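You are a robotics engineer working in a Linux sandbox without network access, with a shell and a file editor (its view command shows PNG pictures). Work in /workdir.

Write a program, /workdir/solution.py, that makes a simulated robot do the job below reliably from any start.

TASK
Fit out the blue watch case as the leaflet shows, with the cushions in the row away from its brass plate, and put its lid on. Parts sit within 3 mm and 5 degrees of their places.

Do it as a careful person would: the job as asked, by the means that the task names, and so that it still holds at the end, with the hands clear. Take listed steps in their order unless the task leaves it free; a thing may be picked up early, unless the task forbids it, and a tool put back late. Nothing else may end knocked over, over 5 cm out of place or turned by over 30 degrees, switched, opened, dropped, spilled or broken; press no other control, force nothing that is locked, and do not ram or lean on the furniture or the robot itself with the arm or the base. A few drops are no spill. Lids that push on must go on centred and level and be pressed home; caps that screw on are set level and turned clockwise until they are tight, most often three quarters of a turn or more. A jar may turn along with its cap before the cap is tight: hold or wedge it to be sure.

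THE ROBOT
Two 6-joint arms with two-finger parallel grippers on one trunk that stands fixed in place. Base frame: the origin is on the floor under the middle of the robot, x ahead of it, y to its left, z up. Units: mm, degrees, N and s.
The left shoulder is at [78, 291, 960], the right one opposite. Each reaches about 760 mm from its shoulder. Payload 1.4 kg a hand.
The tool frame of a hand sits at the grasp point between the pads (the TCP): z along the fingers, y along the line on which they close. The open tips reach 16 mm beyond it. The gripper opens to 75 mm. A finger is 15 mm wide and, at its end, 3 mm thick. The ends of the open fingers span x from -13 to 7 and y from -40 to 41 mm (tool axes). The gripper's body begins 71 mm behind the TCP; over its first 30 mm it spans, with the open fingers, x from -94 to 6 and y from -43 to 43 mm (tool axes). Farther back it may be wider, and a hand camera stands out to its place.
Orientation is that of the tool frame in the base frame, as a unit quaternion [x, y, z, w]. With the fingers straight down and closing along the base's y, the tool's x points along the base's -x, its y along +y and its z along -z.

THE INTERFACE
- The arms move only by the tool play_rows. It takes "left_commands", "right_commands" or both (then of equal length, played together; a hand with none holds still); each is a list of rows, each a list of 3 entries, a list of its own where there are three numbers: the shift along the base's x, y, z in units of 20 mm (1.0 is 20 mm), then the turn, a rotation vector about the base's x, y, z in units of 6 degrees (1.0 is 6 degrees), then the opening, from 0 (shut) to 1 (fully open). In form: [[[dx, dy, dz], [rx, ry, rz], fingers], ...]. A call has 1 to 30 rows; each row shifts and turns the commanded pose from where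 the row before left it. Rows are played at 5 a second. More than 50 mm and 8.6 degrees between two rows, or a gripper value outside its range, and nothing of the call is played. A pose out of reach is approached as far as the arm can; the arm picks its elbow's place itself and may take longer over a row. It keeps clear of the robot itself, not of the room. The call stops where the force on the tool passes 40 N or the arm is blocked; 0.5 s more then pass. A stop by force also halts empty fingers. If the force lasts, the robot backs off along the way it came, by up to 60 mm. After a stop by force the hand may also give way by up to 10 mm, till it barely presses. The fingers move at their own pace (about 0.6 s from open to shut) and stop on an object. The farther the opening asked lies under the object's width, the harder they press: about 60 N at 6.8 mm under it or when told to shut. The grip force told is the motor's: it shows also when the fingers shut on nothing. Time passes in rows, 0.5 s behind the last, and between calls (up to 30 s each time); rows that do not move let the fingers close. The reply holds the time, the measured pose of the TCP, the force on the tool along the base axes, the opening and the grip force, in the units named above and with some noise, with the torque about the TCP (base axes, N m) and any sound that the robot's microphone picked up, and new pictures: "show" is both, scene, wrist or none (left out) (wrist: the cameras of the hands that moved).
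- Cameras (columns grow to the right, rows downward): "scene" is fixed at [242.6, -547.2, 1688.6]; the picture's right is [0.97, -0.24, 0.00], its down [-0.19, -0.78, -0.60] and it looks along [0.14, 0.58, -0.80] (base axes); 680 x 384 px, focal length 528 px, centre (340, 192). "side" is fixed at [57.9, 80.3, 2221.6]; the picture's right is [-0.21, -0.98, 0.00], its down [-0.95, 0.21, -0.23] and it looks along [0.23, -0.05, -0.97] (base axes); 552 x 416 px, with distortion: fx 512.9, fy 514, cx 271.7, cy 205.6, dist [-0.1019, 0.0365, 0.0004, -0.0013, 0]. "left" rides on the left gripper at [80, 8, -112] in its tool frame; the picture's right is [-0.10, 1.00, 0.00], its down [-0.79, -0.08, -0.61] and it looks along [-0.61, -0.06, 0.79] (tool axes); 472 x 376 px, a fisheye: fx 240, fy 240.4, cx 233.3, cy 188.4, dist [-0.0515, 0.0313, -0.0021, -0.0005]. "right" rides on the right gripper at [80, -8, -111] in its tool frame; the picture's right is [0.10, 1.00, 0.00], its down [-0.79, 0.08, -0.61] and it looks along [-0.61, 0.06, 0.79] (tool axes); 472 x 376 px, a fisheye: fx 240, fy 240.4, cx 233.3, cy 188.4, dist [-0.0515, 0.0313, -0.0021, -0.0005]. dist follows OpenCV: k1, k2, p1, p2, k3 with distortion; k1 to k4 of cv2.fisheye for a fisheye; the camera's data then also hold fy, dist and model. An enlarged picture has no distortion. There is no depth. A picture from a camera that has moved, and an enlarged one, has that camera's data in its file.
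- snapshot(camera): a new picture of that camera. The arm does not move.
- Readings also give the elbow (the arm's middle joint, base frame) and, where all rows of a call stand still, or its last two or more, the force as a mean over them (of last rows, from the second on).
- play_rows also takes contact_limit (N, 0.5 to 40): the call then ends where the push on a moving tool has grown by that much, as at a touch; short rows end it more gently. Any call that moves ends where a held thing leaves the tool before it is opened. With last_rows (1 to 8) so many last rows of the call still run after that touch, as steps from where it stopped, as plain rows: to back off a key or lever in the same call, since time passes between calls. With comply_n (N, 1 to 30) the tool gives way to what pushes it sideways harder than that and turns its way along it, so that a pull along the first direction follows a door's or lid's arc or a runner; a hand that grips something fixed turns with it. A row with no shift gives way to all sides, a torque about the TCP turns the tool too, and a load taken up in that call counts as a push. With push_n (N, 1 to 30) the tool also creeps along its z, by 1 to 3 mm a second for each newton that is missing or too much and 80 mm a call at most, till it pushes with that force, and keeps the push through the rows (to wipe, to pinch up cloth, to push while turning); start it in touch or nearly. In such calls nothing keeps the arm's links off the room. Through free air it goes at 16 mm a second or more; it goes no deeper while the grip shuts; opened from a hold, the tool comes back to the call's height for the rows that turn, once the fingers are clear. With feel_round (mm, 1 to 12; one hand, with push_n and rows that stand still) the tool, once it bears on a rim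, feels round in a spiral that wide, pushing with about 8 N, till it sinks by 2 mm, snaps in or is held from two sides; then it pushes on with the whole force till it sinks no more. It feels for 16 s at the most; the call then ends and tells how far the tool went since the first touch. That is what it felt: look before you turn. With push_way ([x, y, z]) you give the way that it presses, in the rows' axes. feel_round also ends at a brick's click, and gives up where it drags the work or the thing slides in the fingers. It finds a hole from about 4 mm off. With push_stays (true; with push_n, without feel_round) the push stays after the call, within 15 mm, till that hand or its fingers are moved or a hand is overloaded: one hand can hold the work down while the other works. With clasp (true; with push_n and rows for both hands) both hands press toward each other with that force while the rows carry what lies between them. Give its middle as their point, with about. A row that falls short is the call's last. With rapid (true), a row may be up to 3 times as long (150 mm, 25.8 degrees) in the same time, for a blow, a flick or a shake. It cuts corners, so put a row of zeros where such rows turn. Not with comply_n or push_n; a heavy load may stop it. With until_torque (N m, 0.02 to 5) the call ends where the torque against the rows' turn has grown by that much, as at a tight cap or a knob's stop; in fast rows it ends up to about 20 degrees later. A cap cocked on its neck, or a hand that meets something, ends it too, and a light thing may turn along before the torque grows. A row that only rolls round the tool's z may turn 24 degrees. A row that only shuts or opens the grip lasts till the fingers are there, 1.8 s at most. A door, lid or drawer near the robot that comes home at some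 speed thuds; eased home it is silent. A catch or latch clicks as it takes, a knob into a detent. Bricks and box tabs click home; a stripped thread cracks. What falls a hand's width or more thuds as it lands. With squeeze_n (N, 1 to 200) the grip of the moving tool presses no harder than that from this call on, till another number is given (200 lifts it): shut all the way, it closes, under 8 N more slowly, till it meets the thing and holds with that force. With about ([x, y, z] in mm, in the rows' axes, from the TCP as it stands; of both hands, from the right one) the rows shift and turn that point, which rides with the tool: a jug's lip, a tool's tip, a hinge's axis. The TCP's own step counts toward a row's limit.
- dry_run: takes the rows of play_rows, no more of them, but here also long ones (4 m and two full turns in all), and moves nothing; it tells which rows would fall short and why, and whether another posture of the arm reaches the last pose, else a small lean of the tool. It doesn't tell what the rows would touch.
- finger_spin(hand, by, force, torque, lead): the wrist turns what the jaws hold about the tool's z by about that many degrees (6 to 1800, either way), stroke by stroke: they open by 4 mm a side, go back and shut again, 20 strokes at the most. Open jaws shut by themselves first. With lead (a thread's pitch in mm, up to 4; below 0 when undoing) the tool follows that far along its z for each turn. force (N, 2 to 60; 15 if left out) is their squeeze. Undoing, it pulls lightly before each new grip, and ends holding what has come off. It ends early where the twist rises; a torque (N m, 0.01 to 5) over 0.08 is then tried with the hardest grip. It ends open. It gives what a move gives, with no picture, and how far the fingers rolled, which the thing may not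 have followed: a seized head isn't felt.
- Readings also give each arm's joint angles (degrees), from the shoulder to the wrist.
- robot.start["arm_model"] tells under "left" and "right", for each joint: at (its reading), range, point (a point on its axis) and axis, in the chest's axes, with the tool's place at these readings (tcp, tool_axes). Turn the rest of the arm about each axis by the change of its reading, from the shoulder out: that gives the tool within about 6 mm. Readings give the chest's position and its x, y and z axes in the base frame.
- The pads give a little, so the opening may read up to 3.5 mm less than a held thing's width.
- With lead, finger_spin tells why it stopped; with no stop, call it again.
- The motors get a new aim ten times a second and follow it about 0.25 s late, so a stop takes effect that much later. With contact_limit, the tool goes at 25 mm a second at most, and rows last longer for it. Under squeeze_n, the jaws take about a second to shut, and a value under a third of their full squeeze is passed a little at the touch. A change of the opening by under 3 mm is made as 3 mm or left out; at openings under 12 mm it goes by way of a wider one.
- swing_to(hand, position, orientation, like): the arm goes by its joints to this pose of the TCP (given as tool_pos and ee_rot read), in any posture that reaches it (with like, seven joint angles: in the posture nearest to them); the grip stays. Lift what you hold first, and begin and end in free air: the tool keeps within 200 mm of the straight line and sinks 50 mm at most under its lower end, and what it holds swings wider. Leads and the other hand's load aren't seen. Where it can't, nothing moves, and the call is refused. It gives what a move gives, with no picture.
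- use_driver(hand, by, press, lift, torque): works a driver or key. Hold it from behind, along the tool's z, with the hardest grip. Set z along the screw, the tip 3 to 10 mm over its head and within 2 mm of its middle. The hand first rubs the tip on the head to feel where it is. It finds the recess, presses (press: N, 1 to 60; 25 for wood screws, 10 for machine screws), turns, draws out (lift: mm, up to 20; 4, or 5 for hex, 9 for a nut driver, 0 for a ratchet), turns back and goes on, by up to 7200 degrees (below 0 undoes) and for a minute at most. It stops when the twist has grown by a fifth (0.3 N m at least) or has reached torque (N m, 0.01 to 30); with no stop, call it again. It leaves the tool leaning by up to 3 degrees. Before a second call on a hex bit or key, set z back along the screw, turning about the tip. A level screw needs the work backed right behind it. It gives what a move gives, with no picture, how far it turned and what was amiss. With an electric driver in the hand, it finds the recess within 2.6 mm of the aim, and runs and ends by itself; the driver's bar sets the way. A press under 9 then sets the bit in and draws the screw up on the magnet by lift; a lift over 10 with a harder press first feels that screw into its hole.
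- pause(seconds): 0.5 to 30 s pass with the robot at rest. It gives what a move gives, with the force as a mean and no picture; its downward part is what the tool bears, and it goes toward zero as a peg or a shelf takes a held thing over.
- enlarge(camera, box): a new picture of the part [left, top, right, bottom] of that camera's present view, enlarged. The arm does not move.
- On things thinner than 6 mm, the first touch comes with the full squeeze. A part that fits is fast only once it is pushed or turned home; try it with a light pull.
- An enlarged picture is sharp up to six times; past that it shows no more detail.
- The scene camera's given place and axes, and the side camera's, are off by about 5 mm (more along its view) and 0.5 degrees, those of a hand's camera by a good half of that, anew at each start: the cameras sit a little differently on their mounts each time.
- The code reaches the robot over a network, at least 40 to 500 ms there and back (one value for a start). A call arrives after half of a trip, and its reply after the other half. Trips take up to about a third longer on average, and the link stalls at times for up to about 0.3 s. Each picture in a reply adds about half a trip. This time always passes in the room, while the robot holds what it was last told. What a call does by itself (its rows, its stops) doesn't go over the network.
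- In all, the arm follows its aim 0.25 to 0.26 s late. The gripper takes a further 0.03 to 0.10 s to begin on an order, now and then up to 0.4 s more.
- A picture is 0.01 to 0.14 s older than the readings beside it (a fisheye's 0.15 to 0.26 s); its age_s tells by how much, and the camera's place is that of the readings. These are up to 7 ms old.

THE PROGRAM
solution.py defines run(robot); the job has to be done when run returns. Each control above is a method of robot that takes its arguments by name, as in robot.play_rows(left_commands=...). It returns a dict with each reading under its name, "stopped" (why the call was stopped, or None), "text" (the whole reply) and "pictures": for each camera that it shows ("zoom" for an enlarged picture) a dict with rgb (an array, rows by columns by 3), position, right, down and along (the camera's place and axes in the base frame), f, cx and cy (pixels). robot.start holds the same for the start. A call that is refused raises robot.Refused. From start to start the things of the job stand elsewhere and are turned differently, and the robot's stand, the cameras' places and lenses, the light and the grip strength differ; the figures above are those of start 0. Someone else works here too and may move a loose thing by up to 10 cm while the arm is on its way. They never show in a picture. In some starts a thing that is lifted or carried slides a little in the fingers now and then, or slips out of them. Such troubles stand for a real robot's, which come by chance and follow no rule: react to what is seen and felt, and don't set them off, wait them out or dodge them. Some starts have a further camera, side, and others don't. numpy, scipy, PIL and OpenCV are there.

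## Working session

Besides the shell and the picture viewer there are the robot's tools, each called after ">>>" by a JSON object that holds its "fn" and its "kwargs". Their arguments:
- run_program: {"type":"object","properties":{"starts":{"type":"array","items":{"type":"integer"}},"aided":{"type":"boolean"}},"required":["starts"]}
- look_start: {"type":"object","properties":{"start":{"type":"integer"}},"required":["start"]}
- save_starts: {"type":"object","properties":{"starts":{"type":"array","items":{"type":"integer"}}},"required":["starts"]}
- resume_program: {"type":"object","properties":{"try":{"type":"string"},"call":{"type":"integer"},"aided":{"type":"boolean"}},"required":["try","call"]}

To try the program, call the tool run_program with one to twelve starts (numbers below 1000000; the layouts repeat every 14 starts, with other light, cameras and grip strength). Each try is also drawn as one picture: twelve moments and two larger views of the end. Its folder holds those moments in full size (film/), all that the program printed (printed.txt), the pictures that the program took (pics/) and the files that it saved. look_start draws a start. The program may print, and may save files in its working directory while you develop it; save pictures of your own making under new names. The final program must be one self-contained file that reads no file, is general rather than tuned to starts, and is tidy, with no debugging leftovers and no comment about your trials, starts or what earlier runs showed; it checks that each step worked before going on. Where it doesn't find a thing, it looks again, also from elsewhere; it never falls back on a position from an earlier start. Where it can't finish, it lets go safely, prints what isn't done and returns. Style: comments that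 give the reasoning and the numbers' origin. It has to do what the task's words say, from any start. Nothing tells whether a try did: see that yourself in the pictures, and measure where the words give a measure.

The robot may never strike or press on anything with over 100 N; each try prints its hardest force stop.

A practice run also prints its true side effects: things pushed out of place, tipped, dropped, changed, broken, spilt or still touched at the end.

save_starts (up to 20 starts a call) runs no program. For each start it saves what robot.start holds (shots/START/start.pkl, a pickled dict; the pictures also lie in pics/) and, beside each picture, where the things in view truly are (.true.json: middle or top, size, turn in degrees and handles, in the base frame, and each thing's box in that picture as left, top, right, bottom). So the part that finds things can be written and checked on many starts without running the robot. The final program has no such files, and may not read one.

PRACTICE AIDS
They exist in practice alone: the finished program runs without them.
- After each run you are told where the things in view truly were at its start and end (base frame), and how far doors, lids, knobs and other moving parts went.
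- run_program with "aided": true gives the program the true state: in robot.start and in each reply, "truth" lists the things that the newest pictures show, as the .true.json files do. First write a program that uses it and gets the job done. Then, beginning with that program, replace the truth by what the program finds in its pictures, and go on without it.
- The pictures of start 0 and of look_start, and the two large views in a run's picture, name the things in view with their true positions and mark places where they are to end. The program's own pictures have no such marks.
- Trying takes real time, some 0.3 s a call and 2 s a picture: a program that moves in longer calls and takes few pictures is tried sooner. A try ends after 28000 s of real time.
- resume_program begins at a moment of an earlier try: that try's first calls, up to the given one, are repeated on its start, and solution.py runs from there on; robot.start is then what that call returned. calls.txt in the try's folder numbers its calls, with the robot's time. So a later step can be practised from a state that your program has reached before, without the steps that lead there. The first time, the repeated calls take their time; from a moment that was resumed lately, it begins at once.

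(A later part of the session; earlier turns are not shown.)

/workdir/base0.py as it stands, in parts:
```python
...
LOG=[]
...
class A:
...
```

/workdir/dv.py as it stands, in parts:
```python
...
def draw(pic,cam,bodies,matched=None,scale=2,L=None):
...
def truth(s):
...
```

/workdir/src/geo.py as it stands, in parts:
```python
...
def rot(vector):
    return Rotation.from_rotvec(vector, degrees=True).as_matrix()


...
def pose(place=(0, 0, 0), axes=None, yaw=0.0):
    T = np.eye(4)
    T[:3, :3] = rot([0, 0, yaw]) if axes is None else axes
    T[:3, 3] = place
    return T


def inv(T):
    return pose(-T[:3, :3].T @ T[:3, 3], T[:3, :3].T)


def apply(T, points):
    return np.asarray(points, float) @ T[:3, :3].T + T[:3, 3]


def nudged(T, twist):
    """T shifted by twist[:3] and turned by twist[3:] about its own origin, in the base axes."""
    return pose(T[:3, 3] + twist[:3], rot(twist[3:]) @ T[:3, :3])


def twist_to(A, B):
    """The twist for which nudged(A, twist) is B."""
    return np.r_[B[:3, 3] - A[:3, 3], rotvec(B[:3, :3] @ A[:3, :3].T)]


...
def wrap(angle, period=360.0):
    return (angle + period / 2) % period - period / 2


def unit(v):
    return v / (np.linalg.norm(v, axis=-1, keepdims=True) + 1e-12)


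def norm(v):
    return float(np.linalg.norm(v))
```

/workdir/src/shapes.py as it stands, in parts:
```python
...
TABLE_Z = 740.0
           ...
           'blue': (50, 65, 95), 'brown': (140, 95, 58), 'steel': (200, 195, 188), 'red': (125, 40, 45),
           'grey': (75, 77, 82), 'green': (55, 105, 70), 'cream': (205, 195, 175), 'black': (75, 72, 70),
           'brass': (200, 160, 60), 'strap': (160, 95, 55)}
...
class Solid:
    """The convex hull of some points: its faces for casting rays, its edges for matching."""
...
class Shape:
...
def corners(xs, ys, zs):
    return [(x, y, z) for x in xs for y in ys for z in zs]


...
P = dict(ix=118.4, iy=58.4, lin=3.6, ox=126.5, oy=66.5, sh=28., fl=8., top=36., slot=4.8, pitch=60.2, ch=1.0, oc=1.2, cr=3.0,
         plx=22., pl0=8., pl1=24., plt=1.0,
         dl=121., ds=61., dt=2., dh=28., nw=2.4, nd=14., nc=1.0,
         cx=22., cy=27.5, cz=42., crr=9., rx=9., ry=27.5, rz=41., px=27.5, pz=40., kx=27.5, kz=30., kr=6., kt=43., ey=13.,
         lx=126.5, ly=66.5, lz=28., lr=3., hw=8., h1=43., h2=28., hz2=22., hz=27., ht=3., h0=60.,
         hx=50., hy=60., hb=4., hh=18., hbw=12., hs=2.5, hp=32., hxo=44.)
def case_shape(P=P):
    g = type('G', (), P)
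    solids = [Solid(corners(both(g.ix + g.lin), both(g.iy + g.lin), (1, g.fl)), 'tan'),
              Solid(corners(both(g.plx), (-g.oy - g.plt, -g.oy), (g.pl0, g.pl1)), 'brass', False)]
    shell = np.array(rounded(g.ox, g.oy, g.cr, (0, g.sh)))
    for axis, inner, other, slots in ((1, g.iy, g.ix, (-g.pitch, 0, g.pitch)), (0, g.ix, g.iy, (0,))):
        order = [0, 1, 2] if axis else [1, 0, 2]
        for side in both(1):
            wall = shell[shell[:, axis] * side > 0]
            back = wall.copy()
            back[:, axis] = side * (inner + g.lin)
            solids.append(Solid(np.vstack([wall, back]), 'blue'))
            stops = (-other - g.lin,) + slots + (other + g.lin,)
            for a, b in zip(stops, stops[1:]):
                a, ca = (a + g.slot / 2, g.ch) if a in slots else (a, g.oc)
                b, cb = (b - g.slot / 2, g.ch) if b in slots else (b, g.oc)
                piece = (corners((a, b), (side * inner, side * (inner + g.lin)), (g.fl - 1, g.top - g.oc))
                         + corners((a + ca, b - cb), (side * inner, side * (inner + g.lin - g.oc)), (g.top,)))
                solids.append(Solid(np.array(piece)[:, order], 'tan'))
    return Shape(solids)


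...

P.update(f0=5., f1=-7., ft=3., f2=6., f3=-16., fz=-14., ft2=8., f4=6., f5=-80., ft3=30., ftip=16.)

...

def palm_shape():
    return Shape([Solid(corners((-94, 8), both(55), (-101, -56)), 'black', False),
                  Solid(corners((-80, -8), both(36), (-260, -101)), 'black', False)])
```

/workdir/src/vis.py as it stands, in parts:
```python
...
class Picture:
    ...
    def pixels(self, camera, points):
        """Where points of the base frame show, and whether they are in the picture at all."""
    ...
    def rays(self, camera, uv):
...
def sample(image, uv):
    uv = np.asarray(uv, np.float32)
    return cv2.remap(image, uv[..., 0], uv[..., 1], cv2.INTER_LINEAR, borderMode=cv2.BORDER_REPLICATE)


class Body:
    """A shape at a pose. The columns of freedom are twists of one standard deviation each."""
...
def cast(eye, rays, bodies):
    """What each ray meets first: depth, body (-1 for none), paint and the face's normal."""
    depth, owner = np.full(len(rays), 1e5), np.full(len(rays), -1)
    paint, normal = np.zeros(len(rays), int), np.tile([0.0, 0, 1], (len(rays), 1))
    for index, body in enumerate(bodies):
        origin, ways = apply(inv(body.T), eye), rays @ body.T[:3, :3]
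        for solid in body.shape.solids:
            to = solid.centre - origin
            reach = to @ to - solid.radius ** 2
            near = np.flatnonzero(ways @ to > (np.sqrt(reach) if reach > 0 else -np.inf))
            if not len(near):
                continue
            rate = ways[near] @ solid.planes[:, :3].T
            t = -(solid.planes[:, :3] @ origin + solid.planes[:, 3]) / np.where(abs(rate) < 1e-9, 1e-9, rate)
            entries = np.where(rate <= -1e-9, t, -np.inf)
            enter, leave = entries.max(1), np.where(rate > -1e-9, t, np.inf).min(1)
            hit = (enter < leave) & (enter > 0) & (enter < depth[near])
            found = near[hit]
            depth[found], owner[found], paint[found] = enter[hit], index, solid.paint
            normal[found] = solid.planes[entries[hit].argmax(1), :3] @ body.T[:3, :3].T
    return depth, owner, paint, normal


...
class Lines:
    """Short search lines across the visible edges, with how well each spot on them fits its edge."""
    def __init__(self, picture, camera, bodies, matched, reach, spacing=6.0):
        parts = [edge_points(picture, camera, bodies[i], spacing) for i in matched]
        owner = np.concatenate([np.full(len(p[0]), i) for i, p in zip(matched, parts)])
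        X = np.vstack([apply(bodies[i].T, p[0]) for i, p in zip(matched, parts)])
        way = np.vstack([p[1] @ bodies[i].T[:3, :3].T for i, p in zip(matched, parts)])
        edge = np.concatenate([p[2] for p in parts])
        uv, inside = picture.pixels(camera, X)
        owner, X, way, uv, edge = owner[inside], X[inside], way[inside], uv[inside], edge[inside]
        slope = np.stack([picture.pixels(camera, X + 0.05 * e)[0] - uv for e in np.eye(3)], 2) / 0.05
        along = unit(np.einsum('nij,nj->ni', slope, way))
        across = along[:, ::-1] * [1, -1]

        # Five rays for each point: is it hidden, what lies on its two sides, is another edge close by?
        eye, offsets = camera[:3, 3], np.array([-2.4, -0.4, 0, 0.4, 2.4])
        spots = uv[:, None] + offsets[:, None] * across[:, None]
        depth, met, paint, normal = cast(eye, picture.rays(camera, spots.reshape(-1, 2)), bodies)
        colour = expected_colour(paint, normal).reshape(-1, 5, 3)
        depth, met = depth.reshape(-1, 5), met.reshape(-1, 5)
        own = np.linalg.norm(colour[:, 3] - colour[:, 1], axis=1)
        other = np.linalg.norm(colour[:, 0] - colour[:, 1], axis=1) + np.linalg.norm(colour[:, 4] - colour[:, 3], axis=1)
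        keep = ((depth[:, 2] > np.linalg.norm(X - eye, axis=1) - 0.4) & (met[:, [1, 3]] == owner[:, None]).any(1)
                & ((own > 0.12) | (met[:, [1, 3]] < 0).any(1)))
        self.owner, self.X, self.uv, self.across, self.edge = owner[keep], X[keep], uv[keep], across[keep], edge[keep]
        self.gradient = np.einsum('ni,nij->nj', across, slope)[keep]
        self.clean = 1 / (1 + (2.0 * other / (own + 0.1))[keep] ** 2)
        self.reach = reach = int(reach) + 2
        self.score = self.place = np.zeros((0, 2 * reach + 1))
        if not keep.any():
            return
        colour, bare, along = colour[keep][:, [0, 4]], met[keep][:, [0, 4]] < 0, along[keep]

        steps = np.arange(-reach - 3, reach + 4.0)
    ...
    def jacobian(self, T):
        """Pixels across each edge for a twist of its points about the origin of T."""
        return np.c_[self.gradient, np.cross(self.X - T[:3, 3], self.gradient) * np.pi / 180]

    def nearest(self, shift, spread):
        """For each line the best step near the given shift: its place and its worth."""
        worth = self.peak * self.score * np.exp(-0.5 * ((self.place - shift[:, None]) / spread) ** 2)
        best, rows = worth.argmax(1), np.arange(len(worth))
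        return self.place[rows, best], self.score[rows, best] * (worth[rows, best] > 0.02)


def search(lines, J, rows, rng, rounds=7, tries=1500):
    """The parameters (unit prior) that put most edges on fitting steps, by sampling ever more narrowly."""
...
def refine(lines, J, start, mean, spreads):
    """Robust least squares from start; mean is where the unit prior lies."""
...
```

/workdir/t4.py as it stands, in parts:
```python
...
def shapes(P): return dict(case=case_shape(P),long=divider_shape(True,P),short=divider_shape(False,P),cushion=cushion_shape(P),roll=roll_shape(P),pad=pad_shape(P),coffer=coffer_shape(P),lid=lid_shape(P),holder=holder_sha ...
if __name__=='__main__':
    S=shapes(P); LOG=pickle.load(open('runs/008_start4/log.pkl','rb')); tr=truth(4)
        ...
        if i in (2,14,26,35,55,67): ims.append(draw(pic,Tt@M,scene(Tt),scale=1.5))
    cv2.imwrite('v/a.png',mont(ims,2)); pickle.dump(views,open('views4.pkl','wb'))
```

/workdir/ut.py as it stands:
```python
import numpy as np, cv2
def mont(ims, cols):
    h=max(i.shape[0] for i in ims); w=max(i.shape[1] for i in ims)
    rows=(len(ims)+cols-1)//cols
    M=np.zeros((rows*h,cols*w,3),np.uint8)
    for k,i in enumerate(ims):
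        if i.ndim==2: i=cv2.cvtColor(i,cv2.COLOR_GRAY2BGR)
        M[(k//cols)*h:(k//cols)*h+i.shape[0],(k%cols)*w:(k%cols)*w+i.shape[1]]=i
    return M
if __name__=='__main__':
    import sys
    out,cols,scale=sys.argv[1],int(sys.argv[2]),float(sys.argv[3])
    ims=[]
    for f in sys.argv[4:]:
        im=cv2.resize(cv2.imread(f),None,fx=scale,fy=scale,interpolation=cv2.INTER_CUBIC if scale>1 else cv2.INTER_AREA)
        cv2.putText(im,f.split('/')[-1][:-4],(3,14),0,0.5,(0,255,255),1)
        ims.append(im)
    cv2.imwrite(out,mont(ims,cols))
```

View /workdir/v/a.png

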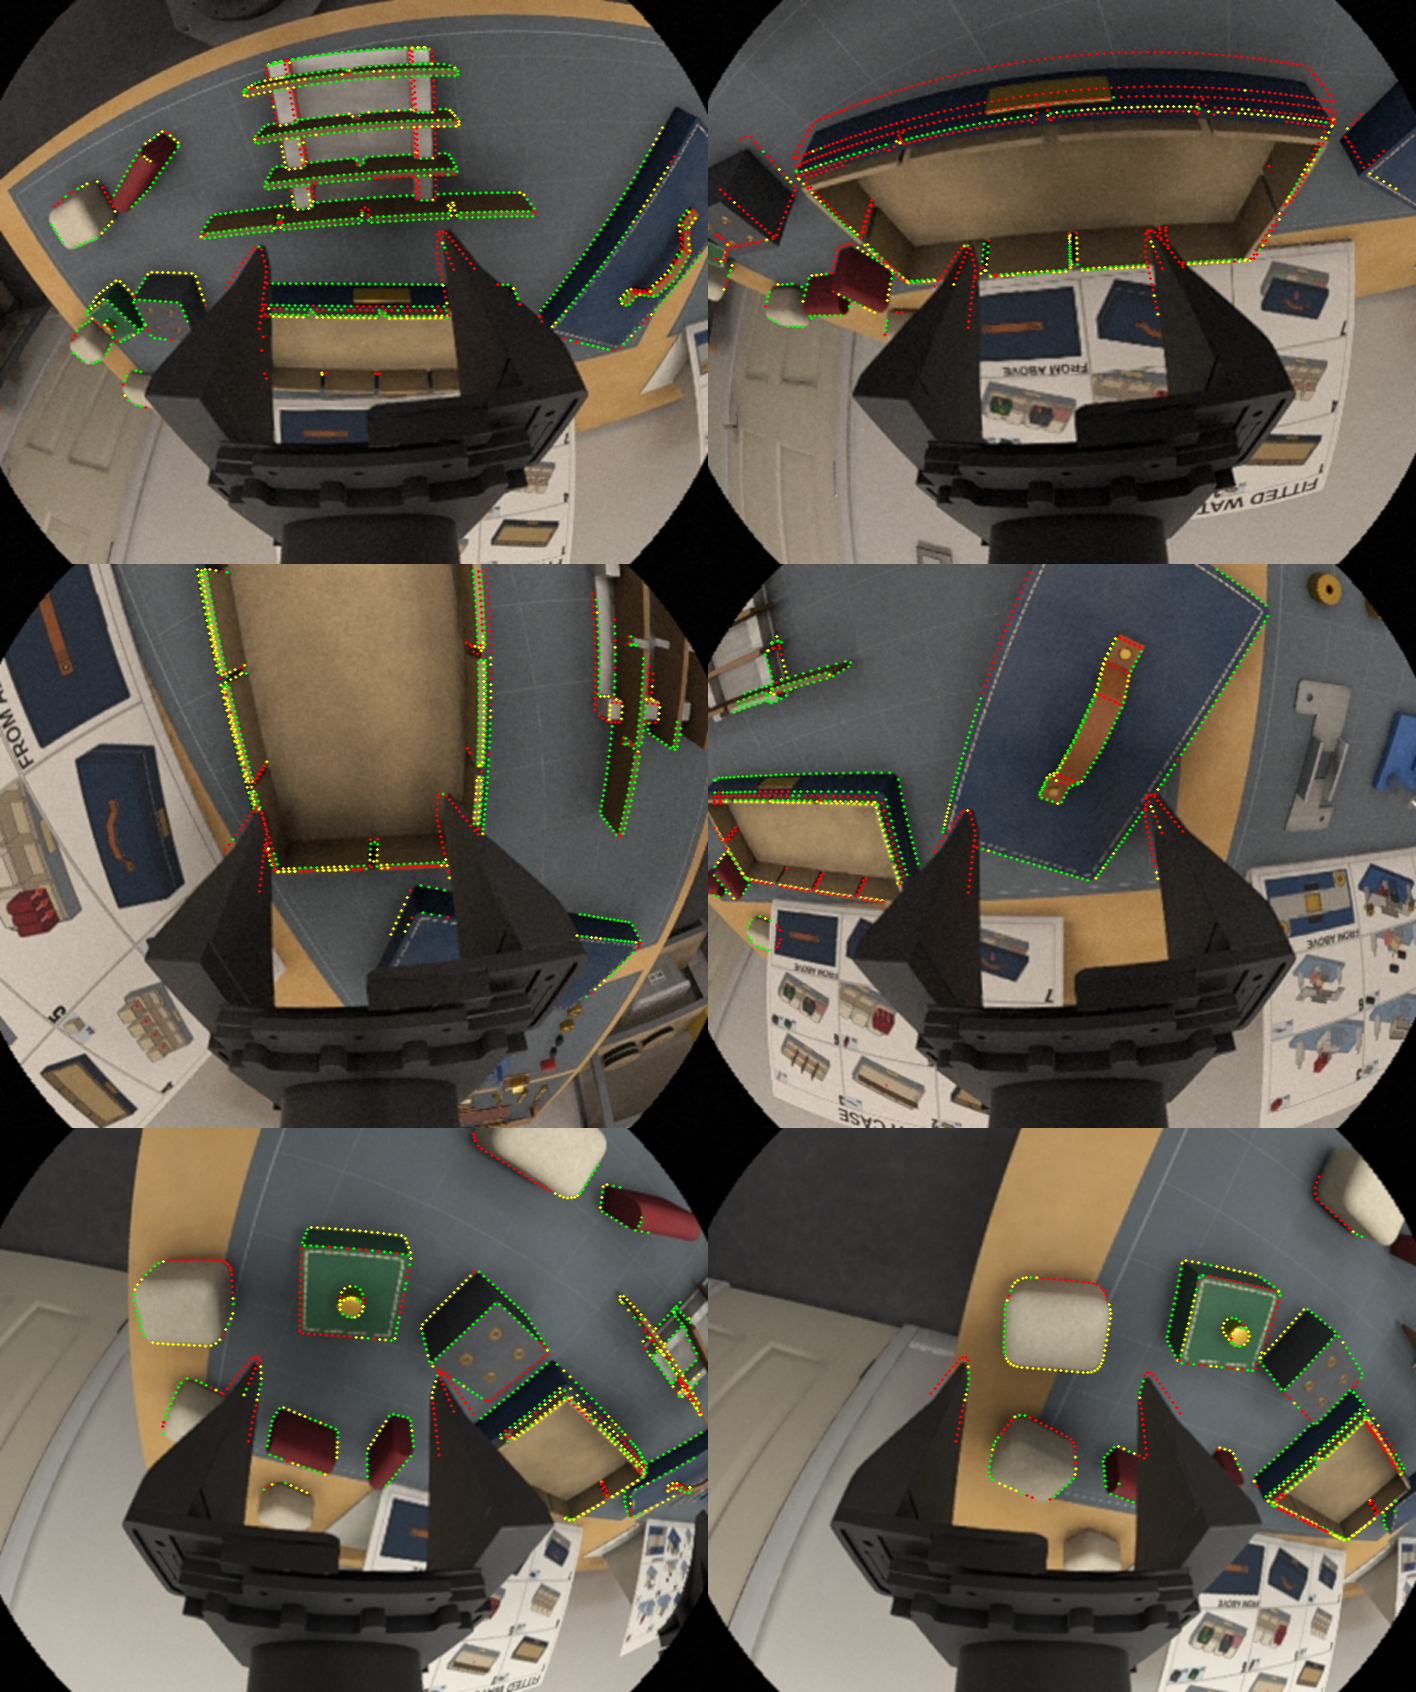

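```bash
cd /workdir; sed -i 's/(g.fl - 1, g.top - g.oc))/(g.fl, g.top - g.oc))/' src/shapes.py; cat > ba.py <<'E'
from dv import *
from t4 import shapes
import shapes as SH
def vidx(sh):
    out=[];o=0
    for s in sh.solids:
        for e in s.edges:
            out.append([o+np.argmin(np.linalg.norm(s.points-e[k:k+3],axis=1)) for k in (0,3)])
        o+=len(s.points)
    return np.array(out).reshape(-1,2)
def ba(views,tr,P,free,iters=10,first=2.5,sig={},show=True):
    grps=sorted({v['grp'] for v in views}); G={g:[v for v in views if v['grp']==g][0]['Tt'].copy() for g in grps}
    tr0=[T.copy() for k,T in tr]; tr=[[k,T.copy()] for k,T in tr]; P0=dict(P); mounts={'left':np.zeros(3),'right':np.zeros(3)}; pix=np.zeros(4)
    nP=len(free); oO=nP; oG=oO+3*len(tr); oM=oG+6*len(grps); oX=oM+6; N=oX+4
    for it in range(iters):
        S=shapes(P); VI={k:vidx(s) for k,s in S.items()}; D={k:np.zeros(s.points.shape+(nP,)) for k,s in S.items()}
        for j,n in enumerate(free):
            S2=shapes(dict(P,**{n:P[n]+1e-3}))
            for k in S: D[k][...,j]=np.clip((S2[k].points-S[k].points)/1e-3,-3,3)
        H=np.zeros((N,N)); b=np.zeros(N); res=[]; spread=max(1.0,first*0.8**it)
        for v in views:
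            pic=v['pic']; Tt=G[v['grp']]; g=v['g']; m=mounts[v['h']]; z=pic.fisheye is None
            if not hasattr(pic,'m0'): pic.m0=pic.middle.copy()
            pic.middle=pic.m0+pix[2*z:2*z+2]
            kinds=[k for k,_ in tr]+['fp','fm','palm']
            B=[Body(S[k],X) for k,X in tr]+[Body(S['fp'],Tt@pose(m+[0,g/2,0])),Body(S['fm'],Tt@pose(m+[0,-g/2,0])),Body(S['palm'],Tt)]
            v['B']=B; v['Tt']=Tt; sp=spread*(pic.focal[0]/240)**.7
            L=Lines(pic,Tt@v['M'],B,range(len(B)-1),3*sp); n=len(L.uv)
            if not n: continue
            J=np.zeros((n,N)); world=L.owner<len(tr); gi=oG+6*grps.index(v['grp'])
            J[world,gi:gi+6]=-L.jacobian(Tt)[world]
            J[:,oX+2*z:oX+2*z+2]=L.across
            for o in np.unique(L.owner):
                r=L.owner==o; k=kinds[o]; sh=S[k]; e=L.edge[r]; Xl=apply(inv(B[o].T),L.X[r]); a,c=sh.edges[e,0],sh.edges[e,1]
                s=(((Xl-a)*(c-a)).sum(1)/((c-a)**2).sum(1))[:,None,None]
                J[r,:nP]=np.einsum('ni,nij->nj',L.gradient[r]@B[o].T[:3,:3],D[k][VI[k][e,0]]*(1-s)+D[k][VI[k][e,1]]*s)
                if o<len(tr): J[r,oO+3*o:oO+3*o+3]=L.jacobian(B[o].T)[r][:,[0,1,5]]
                else: mi=oM+3*(v['h']=='right'); J[r,mi:mi+3]=L.gradient[r]@Tt[:3,:3]
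            pl,w=L.nearest(np.zeros(n),sp); w=w*L.clean/(1+(pl/(.5*sp))**2)/.5**2*np.where(world,1,0.3)
            H+=J.T@(J*w[:,None]); b+=J.T@(w*pl); res+=list(abs(pl[(w>0.3)&world]))
        pr=np.full(N,1e-3); mu=np.zeros(N)
        for j,n in enumerate(free): pr[j]=1/sig.get(n,2.)**2; mu[j]=P0[n]-P[n]
        for o in range(len(tr)): pr[oO+3*o:oO+3*o+3]=10; mu[oO+3*o:oO+3*o+3]=twist_to(tr[o][1],tr0[o])[[0,1,5]]
        pr[oM:oX]=.3; mu[oM:oX]=-np.r_[mounts['left'],mounts['right']]; pr[oX:]=[1e3,1e3,1,1]; mu[oX:]=-pix
        C=np.linalg.inv(H+np.diag(pr)); x=C@(b+pr*mu)
        for j,n in enumerate(free): P[n]+=x[j]
        for o in range(len(tr)): d=x[oO+3*o:oO+3*o+3]; tr[o][1]=nudged(tr[o][1],np.array([d[0],d[1],0,0,0,d[2]]))
        for j,g in enumerate(grps): G[g]=nudged(G[g],x[oG+6*j:oG+6*j+6])
        mounts['left']+=x[oM:oM+3]; mounts['right']+=x[oM+3:oM+6]; pix+=x[oX:]
    print('res',len(res),np.median(res).round(3),'pix',pix,'mounts',mounts)
    print(', '.join(f'{n}={P[n]:.2f}({np.sqrt(C[j,j]):.2f})' for j,n in enumerate(free)))
    return tr
if __name__=='__main__':
    views=pickle.load(open('views4.pkl','rb'))
    for v in views:
        if v['grp'] in (12,14):
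            v['Tt']=nudged(v['T'],np.array([-2.5,-4,2 if v['grp']==12 else 6,-1.9,-3.7 if v['grp']==12 else -2.7,-1.4]))
    free=[k for k in P if k not in('f4','f5','ft3','ftip','ox','plx','pl0','pl1','plt','cr','lr','nc','f3')]
    tr=ba(views,truth(4),P,free,iters=14,first=3.5)
    pickle.dump((views,tr,P),open('ba4.pkl','wb'))
    ims=[draw(v['pic'],v['Tt']@v['M'],v['B'],scale=1) [:400] for v in views if v['i'] in (5,14,16,19,20,24,38,49,56,59,62,68)]
    cv2.imwrite('v/a.png',mont(ims,3))
E
time python3 ba.py
```

```text
res 17679 0.149 pix [-0.05 -0.    0.09  0.4 ] mounts {'left': array([-8.42,  2.72, -1.14]), 'right': array([-12.  ,  -0.11,   0.15])}
ix=118.07(0.03), iy=58.06(0.02), lin=3.54(0.01), oy=66.57(0.03), sh=28.39(0.03), fl=5.39(0.03), top=35.18(0.03), slot=5.04(0.03), pitch=59.97(0.03), ch=0.92(2.00), oc=-0.00(0.01), dl=120.42(0.10), ds=60.71(0.06), dt=2.01(0.00), dh=27.38(0.04), nw=2.48(0.01), nd=14.24(0.04), cx=21.81(0.06), cy=26.72(0.04), cz=41.87(0.09), crr=8.17(0.12), rx=8.64(0.03), ry=27.53(0.02), rz=40.61(0.04), px=27.35(0.02), pz=38.90(0.04), kx=27.47(0.02), kz=28.78(0.07), kr=6.41(0.04), kt=41.15(0.12), ey=11.82(0.05), lx=126.32(0.10), ly=66.40(0.07), lz=27.75(0.07), hw=8.09(0.02), h1=43.84(0.08), h2=29.05(0.08), hz2=21.79(0.10), hz=27.07(0.10), ht=3.98(0.06), h0=61.24(0.08), hx=50.15(0.12), hy=59.96(0.05), hb=4.36(0.10), hh=17.15(0.07), hbw=11.96(0.02), hs=2.96(0.04), hp=31.91(0.03), hxo=42.07(0.03), f0=14.40(0.19), f1=1.68(0.28), ft=2.68(0.04), f2=14.96(0.24), fz=-9.13(0.18), ft2=6.84(0.05)
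real	0m32.169s
user	0m42.818s
sys	0m0.739s
```

View /workdir/v/a.png

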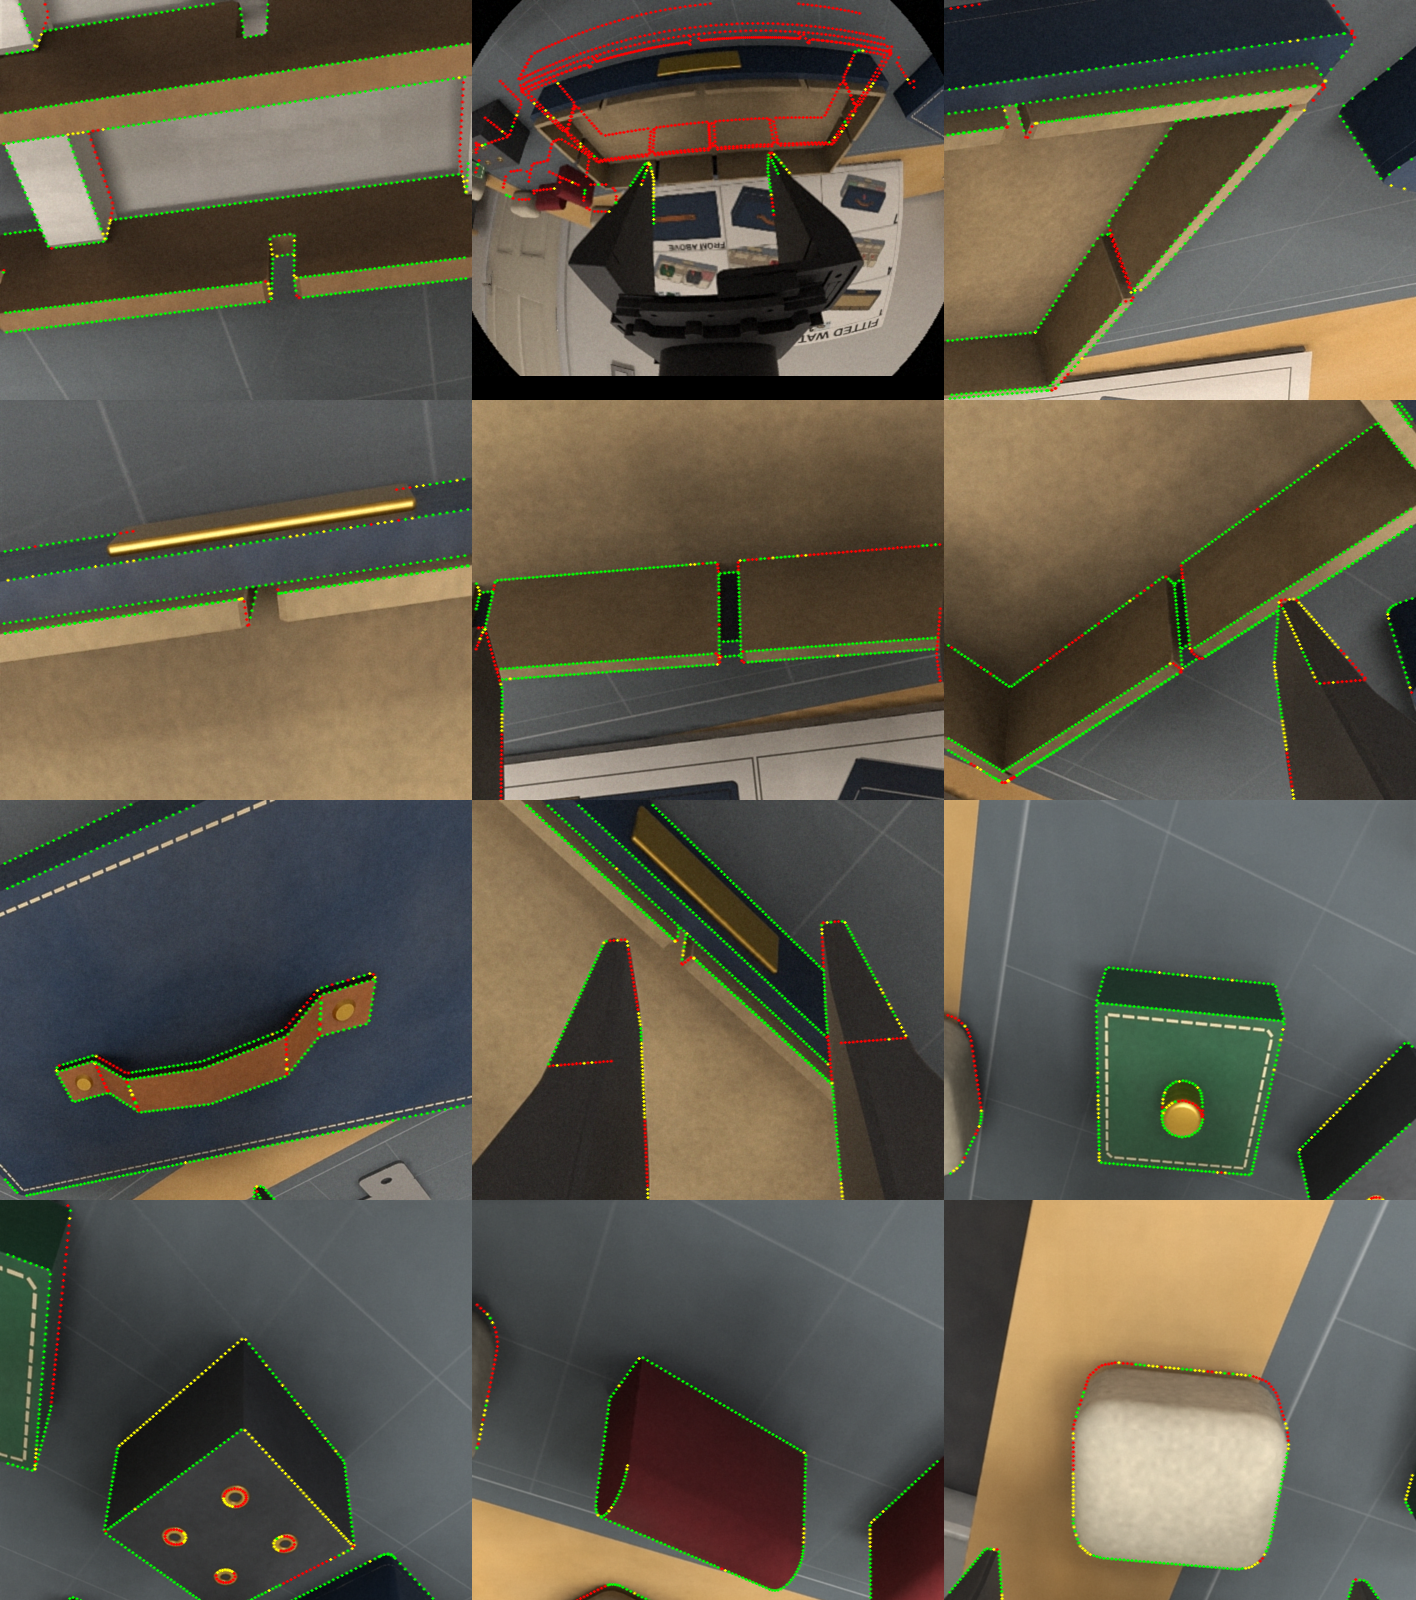

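```bash
cd /workdir
cat > t5.py <<'E'
from dv import *
from t4 import shapes
views,tr,PP=pickle.load(open('ba4.pkl','rb')); S=shapes(dict(PP,oc=0.01)); LOG=pickle.load(open('runs/008_start4/log.pkl','rb')); rng=np.random.default_rng(0)
V={v['i']:v for v in views}; ims=[]
for i,g,plane in ((45,44,0),(46,44,0),(50,48,1),(51,48,1)):
    pic=Picture(LOG[i]['pictures']['zoom']); C=pic.told.copy(); B=[Body(S[k],X) for k,X in tr]; Tt=V[g]['Tt']; gap=V[g]['g']
    B+=[Body(S['palm'],Tt)]
    for reach,s in ((60,1),(12,.1),(4,.03)):
        L=Lines(pic,C,B,range(len(tr)),reach); F=np.diag([5,5,5,.5,.5,.5])*s; J=-L.jacobian(C)@F
        x=search(L,J,slice(None),rng) if reach>5 else np.zeros(6)
        x,_=refine(L,J,x,np.zeros(6),(3,2,1.5,1.5)); C=nudged(C,F@x)
    eye=apply(inv(Tt),C[:3,3]); print(twist_to(pic.told,C),eye,gap)
    k=6 if i in(45,50) else 2.5
    zz,aa=np.mgrid[0:620,0:760]; zz=(zz-620)/k+24; aa=(aa-(100 if plane==0 else 380))/k
    X=np.stack([-aa,0*aa+np.sign(eye[1])*gap/2,zz],-1) if plane==0 else np.stack([0*aa+6,aa,zz],-1)
    if i==46: X[...,0]+=65; X[...,1]=8
    uv,_=pic.pixels(C,apply(Tt,X.reshape(-1,3))); im=(np.clip(sample(pic.rgb,uv.reshape(620,760,2))*1.7,0,255))[...,::-1].astype(np.uint8).copy()
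    a=X[...,0] if plane==0 else X[...,1]; st=10 if k>3 else 20
    im[(abs(wrap(a,st))<.5/k)|(abs(wrap(zz,st))<.5/k)]=(0,160,0); im[(abs(a)<.6/k)|(abs(zz)<.6/k)]=(0,255,255); ims.append(im)
cv2.imwrite('v/a.png',mont(ims,2))
E
python3 t5.py
```

```text
[  8.77   8.08 -15.01  -0.15  -0.39  -0.34] [-152.2  -631.26 -793.93] 38.0
[ 12.07   8.84 -10.78  -0.23  -0.13  -0.36] [-154.1  -628.28 -798.04] 38.0
[  8.3    8.87 -14.15  -0.18  -0.36  -0.41] [ 621.37 -157.63 -801.01] 23.2
[ 10.08   7.81 -13.02  -0.16  -0.26  -0.36] [ 620.69 -159.66 -801.98] 23.2
```

View /workdir/v/a.png

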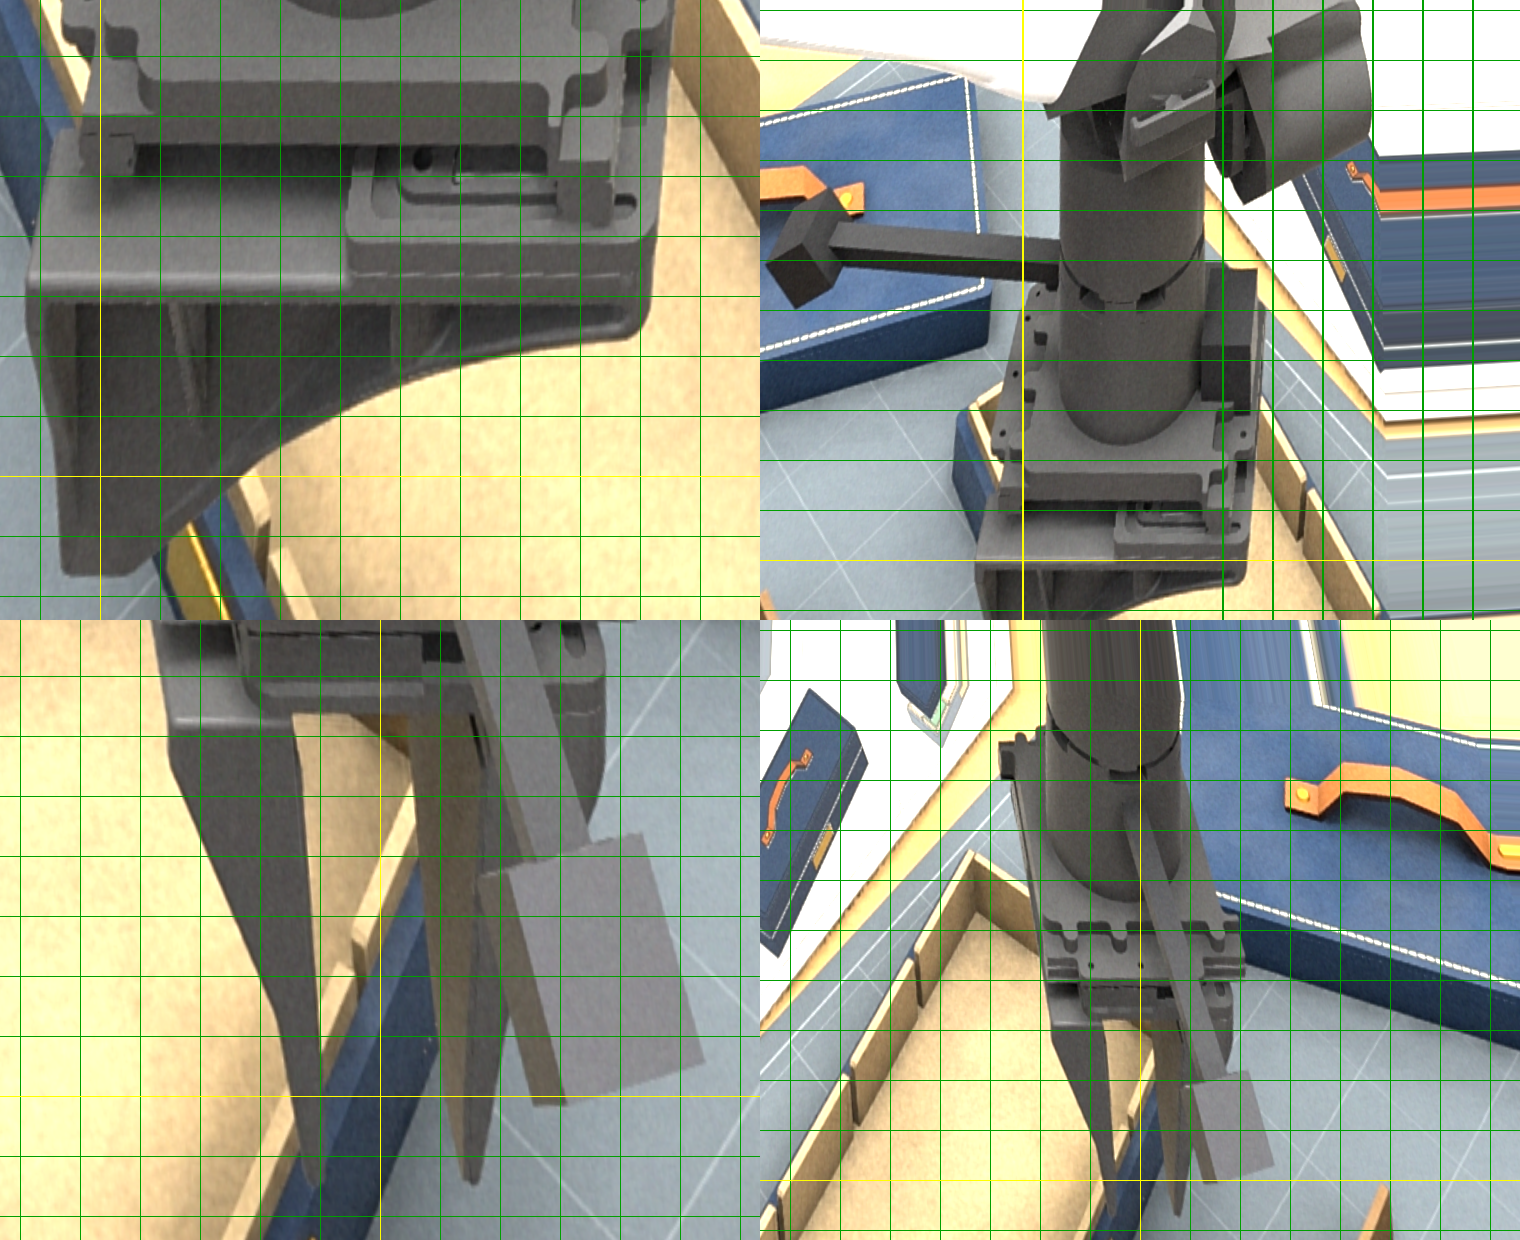

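```bash
cd /workdir; python3 - <<'E'
import re
s=open('src/shapes.py').read()
a=s.index("P.update(f0"); b=s.index("def palm_shape")
s=s[:a]+'''P.update(f0=6.2, f1=-5., ft=2.5, f2=6.5, f3=-40., fz=-14., ft2=8.5, f4=7., f5=-90., ft3=24., ftip=16., yi1=1.5, yi2=4., yi0=0.)
P.update(ix=118., iy=58., lin=3.5, sh=29.1, fl=6.1, top=36., slot=5., pitch=60., ch=1., oc=1., dl=120.7, ds=60.7, nw=2.5, cy=27., crr=8.2, rx=8.7, pz=39.7, px=27.4, kz=29.6, kr=6.4, kt=42., ey=12.,
         lz=28.5, h1=44., h2=29., ht=4., h0=61., hb=5., hs=3., hxo=42.)


def finger_shape(side, P=P):
    """One finger in the tool's axes, with its pad at y = 0."""
    g = type('G', (), P)
    tip = corners((g.f0, g.f1), (side * g.yi0, side * g.ft), (g.ftip,))
    knee = corners((g.f2, g.f3), (side * g.yi1, side * g.ft2), (g.fz,))
    root = corners((g.f4, g.f5), (side * g.yi2, side * g.ft3), (-58,))
    return Shape([Solid(tip + knee, 'black'), Solid(knee + root, 'black')])


'''+s[b:]
s=s.replace("""corners((a + ca, b - cb), (side * inner, side * (inner + g.lin - g.oc)), (g.top,)))""","""corners((a + ca, b - cb), (side * inner, side * (inner + g.lin)), (g.top,)))""")
s=s.replace("else (a, g.oc)","else (a, 0)").replace("else (b, g.oc)","else (b, 0)")
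s=s.replace("'black': (75, 72, 70)","'black': (70, 68, 66)")
open('src/shapes.py','w').write(s)
s=open('src/vis.py').read()
s=s.replace("""        edge = np.concatenate([p[2] for p in parts])
""","""        edge = np.concatenate([p[2] for p in parts])
        foot = abs(X[:, 2] - TABLE_Z) < 0.05
        X[foot, 2] += 0.8       # standing things sink this far into the mat
""")
s=s.replace("keep = ((depth[:, 2] > np.linalg.norm(X - eye, axis=1) - 0.4) & (met","keep = ((depth[:, 2] > np.linalg.norm(X - eye, axis=1) - 0.4) & (met")
s=s.replace("""    for index, body in enumerate(bodies):
        origin, ways""","""    floor = np.where(rays[:, 2] < -1e-3, (TABLE_Z + 0.79 - eye[2]) / np.minimum(rays[:, 2], -1e-3), 1e5)
    depth = np.where(floor > 0, floor, depth)
    for index, body in enumerate(bodies):
        origin, ways""")
open('src/vis.py','w').write(s)
E
cat > src/kin.py <<'E'
from geo import *
# ----------------------------------------------------------------------------------------------
# The arm's geometry (from robot.start["arm_model"], which is the same for both arms)
# ----------------------------------------------------------------------------------------------

HANDS = ('left', 'right')
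PIVOT = {'left': np.array([60.0, 300.0, 960.0]), 'right': np.array([60.0, -300.0, 960.0])}
SHOULDER, UPPER_ARM, FOREARM, KNUCKLE = 20.0, 264.0, 252.25, 74.0
WRIST = np.array([-44.0, 0.0, -166.3])      # where the last two axes cross, in the tool's axes
UP = np.array([0.0, 0.0, 1.0])


def hand_axes(heading, lean):
    """Fingers down and leaning forward, toward heading, about the line on which they close."""
    return rot([0, 0, heading]) @ rot([0, -lean, 0]) @ np.diag([-1.0, 1.0, -1.0])


def posture(hand, T):
    """Points and axes of the six joints for a tool pose, and how far it stays within the limits (mm)."""
    wrist = apply(T, WRIST)
    out = unit((wrist - PIVOT[hand]) * [1, 1, 0])
    side = np.cross(UP, out)
    z = T[:3, 2]
    link = unit(z - side * (z @ side))
    knuckle = wrist - KNUCKLE * link
    shoulder = PIVOT[hand] + SHOULDER * out
    span = norm(knuckle - shoulder)
    bend = np.arccos(np.clip((span ** 2 - UPPER_ARM ** 2 - FOREARM ** 2) / (2 * UPPER_ARM * FOREARM), -1, 1))
    lift = (np.arctan2((knuckle - shoulder) @ out, knuckle[2] - shoulder[2])
            - np.arctan2(FOREARM * np.sin(bend), UPPER_ARM + FOREARM * np.cos(bend)))
    elbow = shoulder + UPPER_ARM * (np.sin(lift) * out + np.cos(lift) * UP)
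    swivel = np.cross(side, link)
    # The forearm is cranked by 13.8 degrees against the elbow's reading.
    elbow_angle = np.degrees(bend) + 13.8
    pitch = wrap(np.degrees(np.arctan2(link @ out, link[2]) - lift) - elbow_angle)
    roll = np.degrees(np.arctan2(np.cross(swivel, T[:3, 0]) @ z, swivel @ T[:3, 0]))
    margin = min(UPPER_ARM + FOREARM - span, 3 * (88 - abs(pitch)), 3 * (118 - abs(roll)), 3 * (165 - elbow_angle))
    points = np.array([PIVOT[hand], shoulder, elbow, knuckle, wrist, wrist])
    return points, np.array([UP, side, side, side, swivel, z]), margin
E
cat > t6.py <<'E'
from ba import *
from kin import *
views,tr,_=pickle.load(open('ba4.pkl','rb'))
views=[v for v in views if v['i'] not in (12,14)]
for v in views: v['Tt']=nudged(v['Tt'],np.array([0,0,.8,0,0,0]))
free=[k for k in P if k not in('f0','f1','f5','ftip','ox','plx','pl0','pl1','plt','cr','lr','nc','oc','yi0','ch')]
tr=ba(views,tr,P,free,iters=12,first=3.)
pickle.dump((views,tr,P),open('ba4b.pkl','wb'))
ims=[draw(v['pic'],v['Tt']@v['M'],v['B'],scale=1) [:400] for v in views if v['i'] in (24,49,44,48,74,55)]
cv2.imwrite('v/a.png',mont(ims,3))
for h in HANDS:
    Js=[];ys=[]
    for v in views:
        if v['h']!=h or v['i']!=v['grp'] and v['i']!=15: continue
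        T=v['T']; pts,ax,m=posture(h,T); y=twist_to(T,v['Tt'])
        J=np.c_[np.cross(ax,T[:3,3]-pts)*np.pi/180,ax].T
        Rm=np.zeros((6,6)); Rm[:3,:3]=T[:3,:3]; Rm[3:,3:]=T[:3,:3]
        com=apply(T,[-44,0,-110]); lever=np.cross(com-pts,-UP); tau=(lever*ax).sum(1)/300
        Js.append(np.c_[J,J[:,1:5]*tau[1:5],Rm,np.eye(6)[:,:3]]); ys.append(y)
    W=np.tile([1,1,1,3,3,3.],len(Js)); A=np.vstack(Js)*W[:,None]; y=np.concatenate(ys)*W
    for name,sig in (('joint',[3]*6+[1e-3]*4+[3,3,3,.3,.3,.3]+[1e-3]*3),('+sag',[3]*6+[5]*4+[3,3,3,.3,.3,.3]+[1e-3]*3),('+base',[3]*6+[5]*4+[3,3,3,.3,.3,.3]+[5]*3)):
        x=np.linalg.solve(A.T@A/.25+np.diag(1/np.array(sig)**2),A.T@y/.25); r=((y-A@x)/W).reshape(-1,6)
        print(h,name,x,'rms',r.std(0))
    print(r)
E
time python3 t6.py
```

```text
res 16497 0.153 pix [-0.07 -0.    0.1   0.37] mounts {'left': array([-0.55,  2.65, -0.71]), 'right': array([-4.02, -0.07,  0.42])}
ix=118.05(0.03), iy=58.03(0.02), lin=3.54(0.01), oy=66.55(0.03), sh=29.10(0.03), fl=6.11(0.03), top=35.88(0.03), slot=5.01(0.02), pitch=60.06(0.03), dl=120.56(0.10), ds=60.79(0.06), dt=2.01(0.00), dh=27.51(0.04), nw=2.49(0.01), nd=14.25(0.05), cx=21.83(0.05), cy=26.84(0.04), cz=42.82(0.09), crr=8.69(0.12), rx=8.68(0.03), ry=27.46(0.02), rz=41.28(0.04), px=27.35(0.02), pz=39.58(0.04), kx=27.46(0.02), kz=29.47(0.07), kr=6.41(0.04), kt=41.81(0.12), ey=11.71(0.04), lx=126.36(0.10), ly=66.43(0.07), lz=28.44(0.07), hw=8.10(0.02), h1=43.84(0.08), h2=29.07(0.08), hz2=21.76(0.10), hz=27.04(0.10), ht=3.97(0.06), h0=61.25(0.08), hx=50.08(0.13), hy=60.06(0.05), hb=4.59(0.10), hh=17.49(0.07), hbw=11.97(0.02), hs=3.08(0.04), hp=31.97(0.03), hxo=42.12(0.03), ft=2.78(0.03), f2=7.12(0.10), f3=-29.21(0.30), fz=-11.91(0.23), ft2=7.23(0.06), f4=9.89(0.15), ft3=23.18(0.16), yi1=0.49(0.04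), yi2=1.87(0.09)
left joint [ 0.59 -2.02  3.16 -3.68  2.09  1.76  0.    0.   -0.   -0.    1.34 -2.76 -1.71  0.23 -0.69  0.04 -0.   -0.    0.  ] rms [2.65 2.8  2.17 0.35 0.28 0.15]
left +sag [ 0.59 -6.48  4.   -3.6   2.15  1.77  2.41 -0.29  0.99  0.54  0.96 -2.7   3.54  0.02 -0.37  0.04 -0.   -0.    0.  ] rms [1.92 2.91 1.07 0.18 0.47 0.13]
left +base [  0.85  -1.34  -0.13  -2.9    2.03   2.02   0.63   0.28   1.04   6.71   0.43  -2.19  -0.15   0.16  -0.25   0.04 -12.92  -1.2   -0.52] rms [0.58 0.71 0.38 0.18 0.15 0.12]
[[ 0.71  0.41  0.12  0.13  0.06  0.17]
 [ 0.54 -1.11  0.38  0.02 -0.04 -0.07]
 [ 0.65  0.26  0.34  0.13  0.04  0.13]
 [ 0.03  0.12 -0.1  -0.07  0.1  -0.15]
 [-1.16  1.04 -0.9   0.1   0.27  0.15]
 [-0.46  0.59  0.59  0.08 -0.18  0.08]
 [-0.2  -0.69  0.5  -0.04 -0.05 -0.08]
 [-0.65 -0.75  0.45 -0.01 -0.3  -0.14]
 [-0.23  0.63  0.07 -0.06 -0.08  0.18]
 [-0.76  1.09 -0.29  0.19 -0.26  0.19]
 [ 1.03  0.73 -0.09  0.25 -0.28  0.11]
 [ 0.72 -1.12 -0.32 -0.4  -0.19 -0.09]
 [ 0.6   0.37  0.18 -0.27 -0.16 -0.1 ]
 [-0.03 -0.01 -0.42 -0.35 -0.25  0.13]
 [ 0.25  0.1  -0.16  0.17  0.07  0.1 ]
 [ 0.1  -1.38  0.28  0.21 -0.   -0.07]
 [-0.37 -0.49 -0.2   0.02 -0.1  -0.14]
 [-0.53 -0.1   0.06 -0.02 -0.1  -0.1 ]
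 [-0.37  0.3  -0.5  -0.   -0.11 -0.1 ]]
right joint [ 0.07  0.13  0.54 -0.55  0.44  0.31  0.   -0.   -0.    0.    2.91  0.23 -3.98 -0.37 -0.22  0.    0.   -0.    0.  ] rms [0.66 0.76 0.93 0.35 0.19 0.21]
right +sag [ 0.09 -0.7   3.   -0.8   0.38  0.33  0.61 -2.69  1.8   1.05  2.73 -0.2  -4.73 -0.3  -0.23  0.    0.   -0.   -0.  ] rms [0.65 0.71 0.69 0.34 0.16 0.21]
right +base [ 0.2  -1.13  2.67 -0.03  0.27  0.44  0.72 -2.82  1.76 -0.57  2.53  0.8  -5.87 -0.19 -0.26 -0.    1.18 -1.97 -4.9 ] rms [0.48 0.59 0.69 0.34 0.16 0.21]
[[-0.13 -0.61  0.72  0.09 -0.11 -0.24]
 [ 0.1  -0.61  0.53 -0.12  0.1  -0.07]
 [ 0.41 -0.7  -1.26 -0.32  0.11 -0.02]
 [-0.94 -0.3   0.66 -0.17 -0.13  0.09]
 [ 0.45  0.84  0.05  0.19 -0.3   0.41]
 [ 0.65  0.79 -0.44  0.31 -0.37  0.14]
 [-0.21  0.31 -0.76 -0.72 -0.16 -0.29]
 [-0.33  0.25  0.46  0.38 -0.04 -0.07]]
real	0m24.615s
user	0m33.047s
sys	0m0.335s
```

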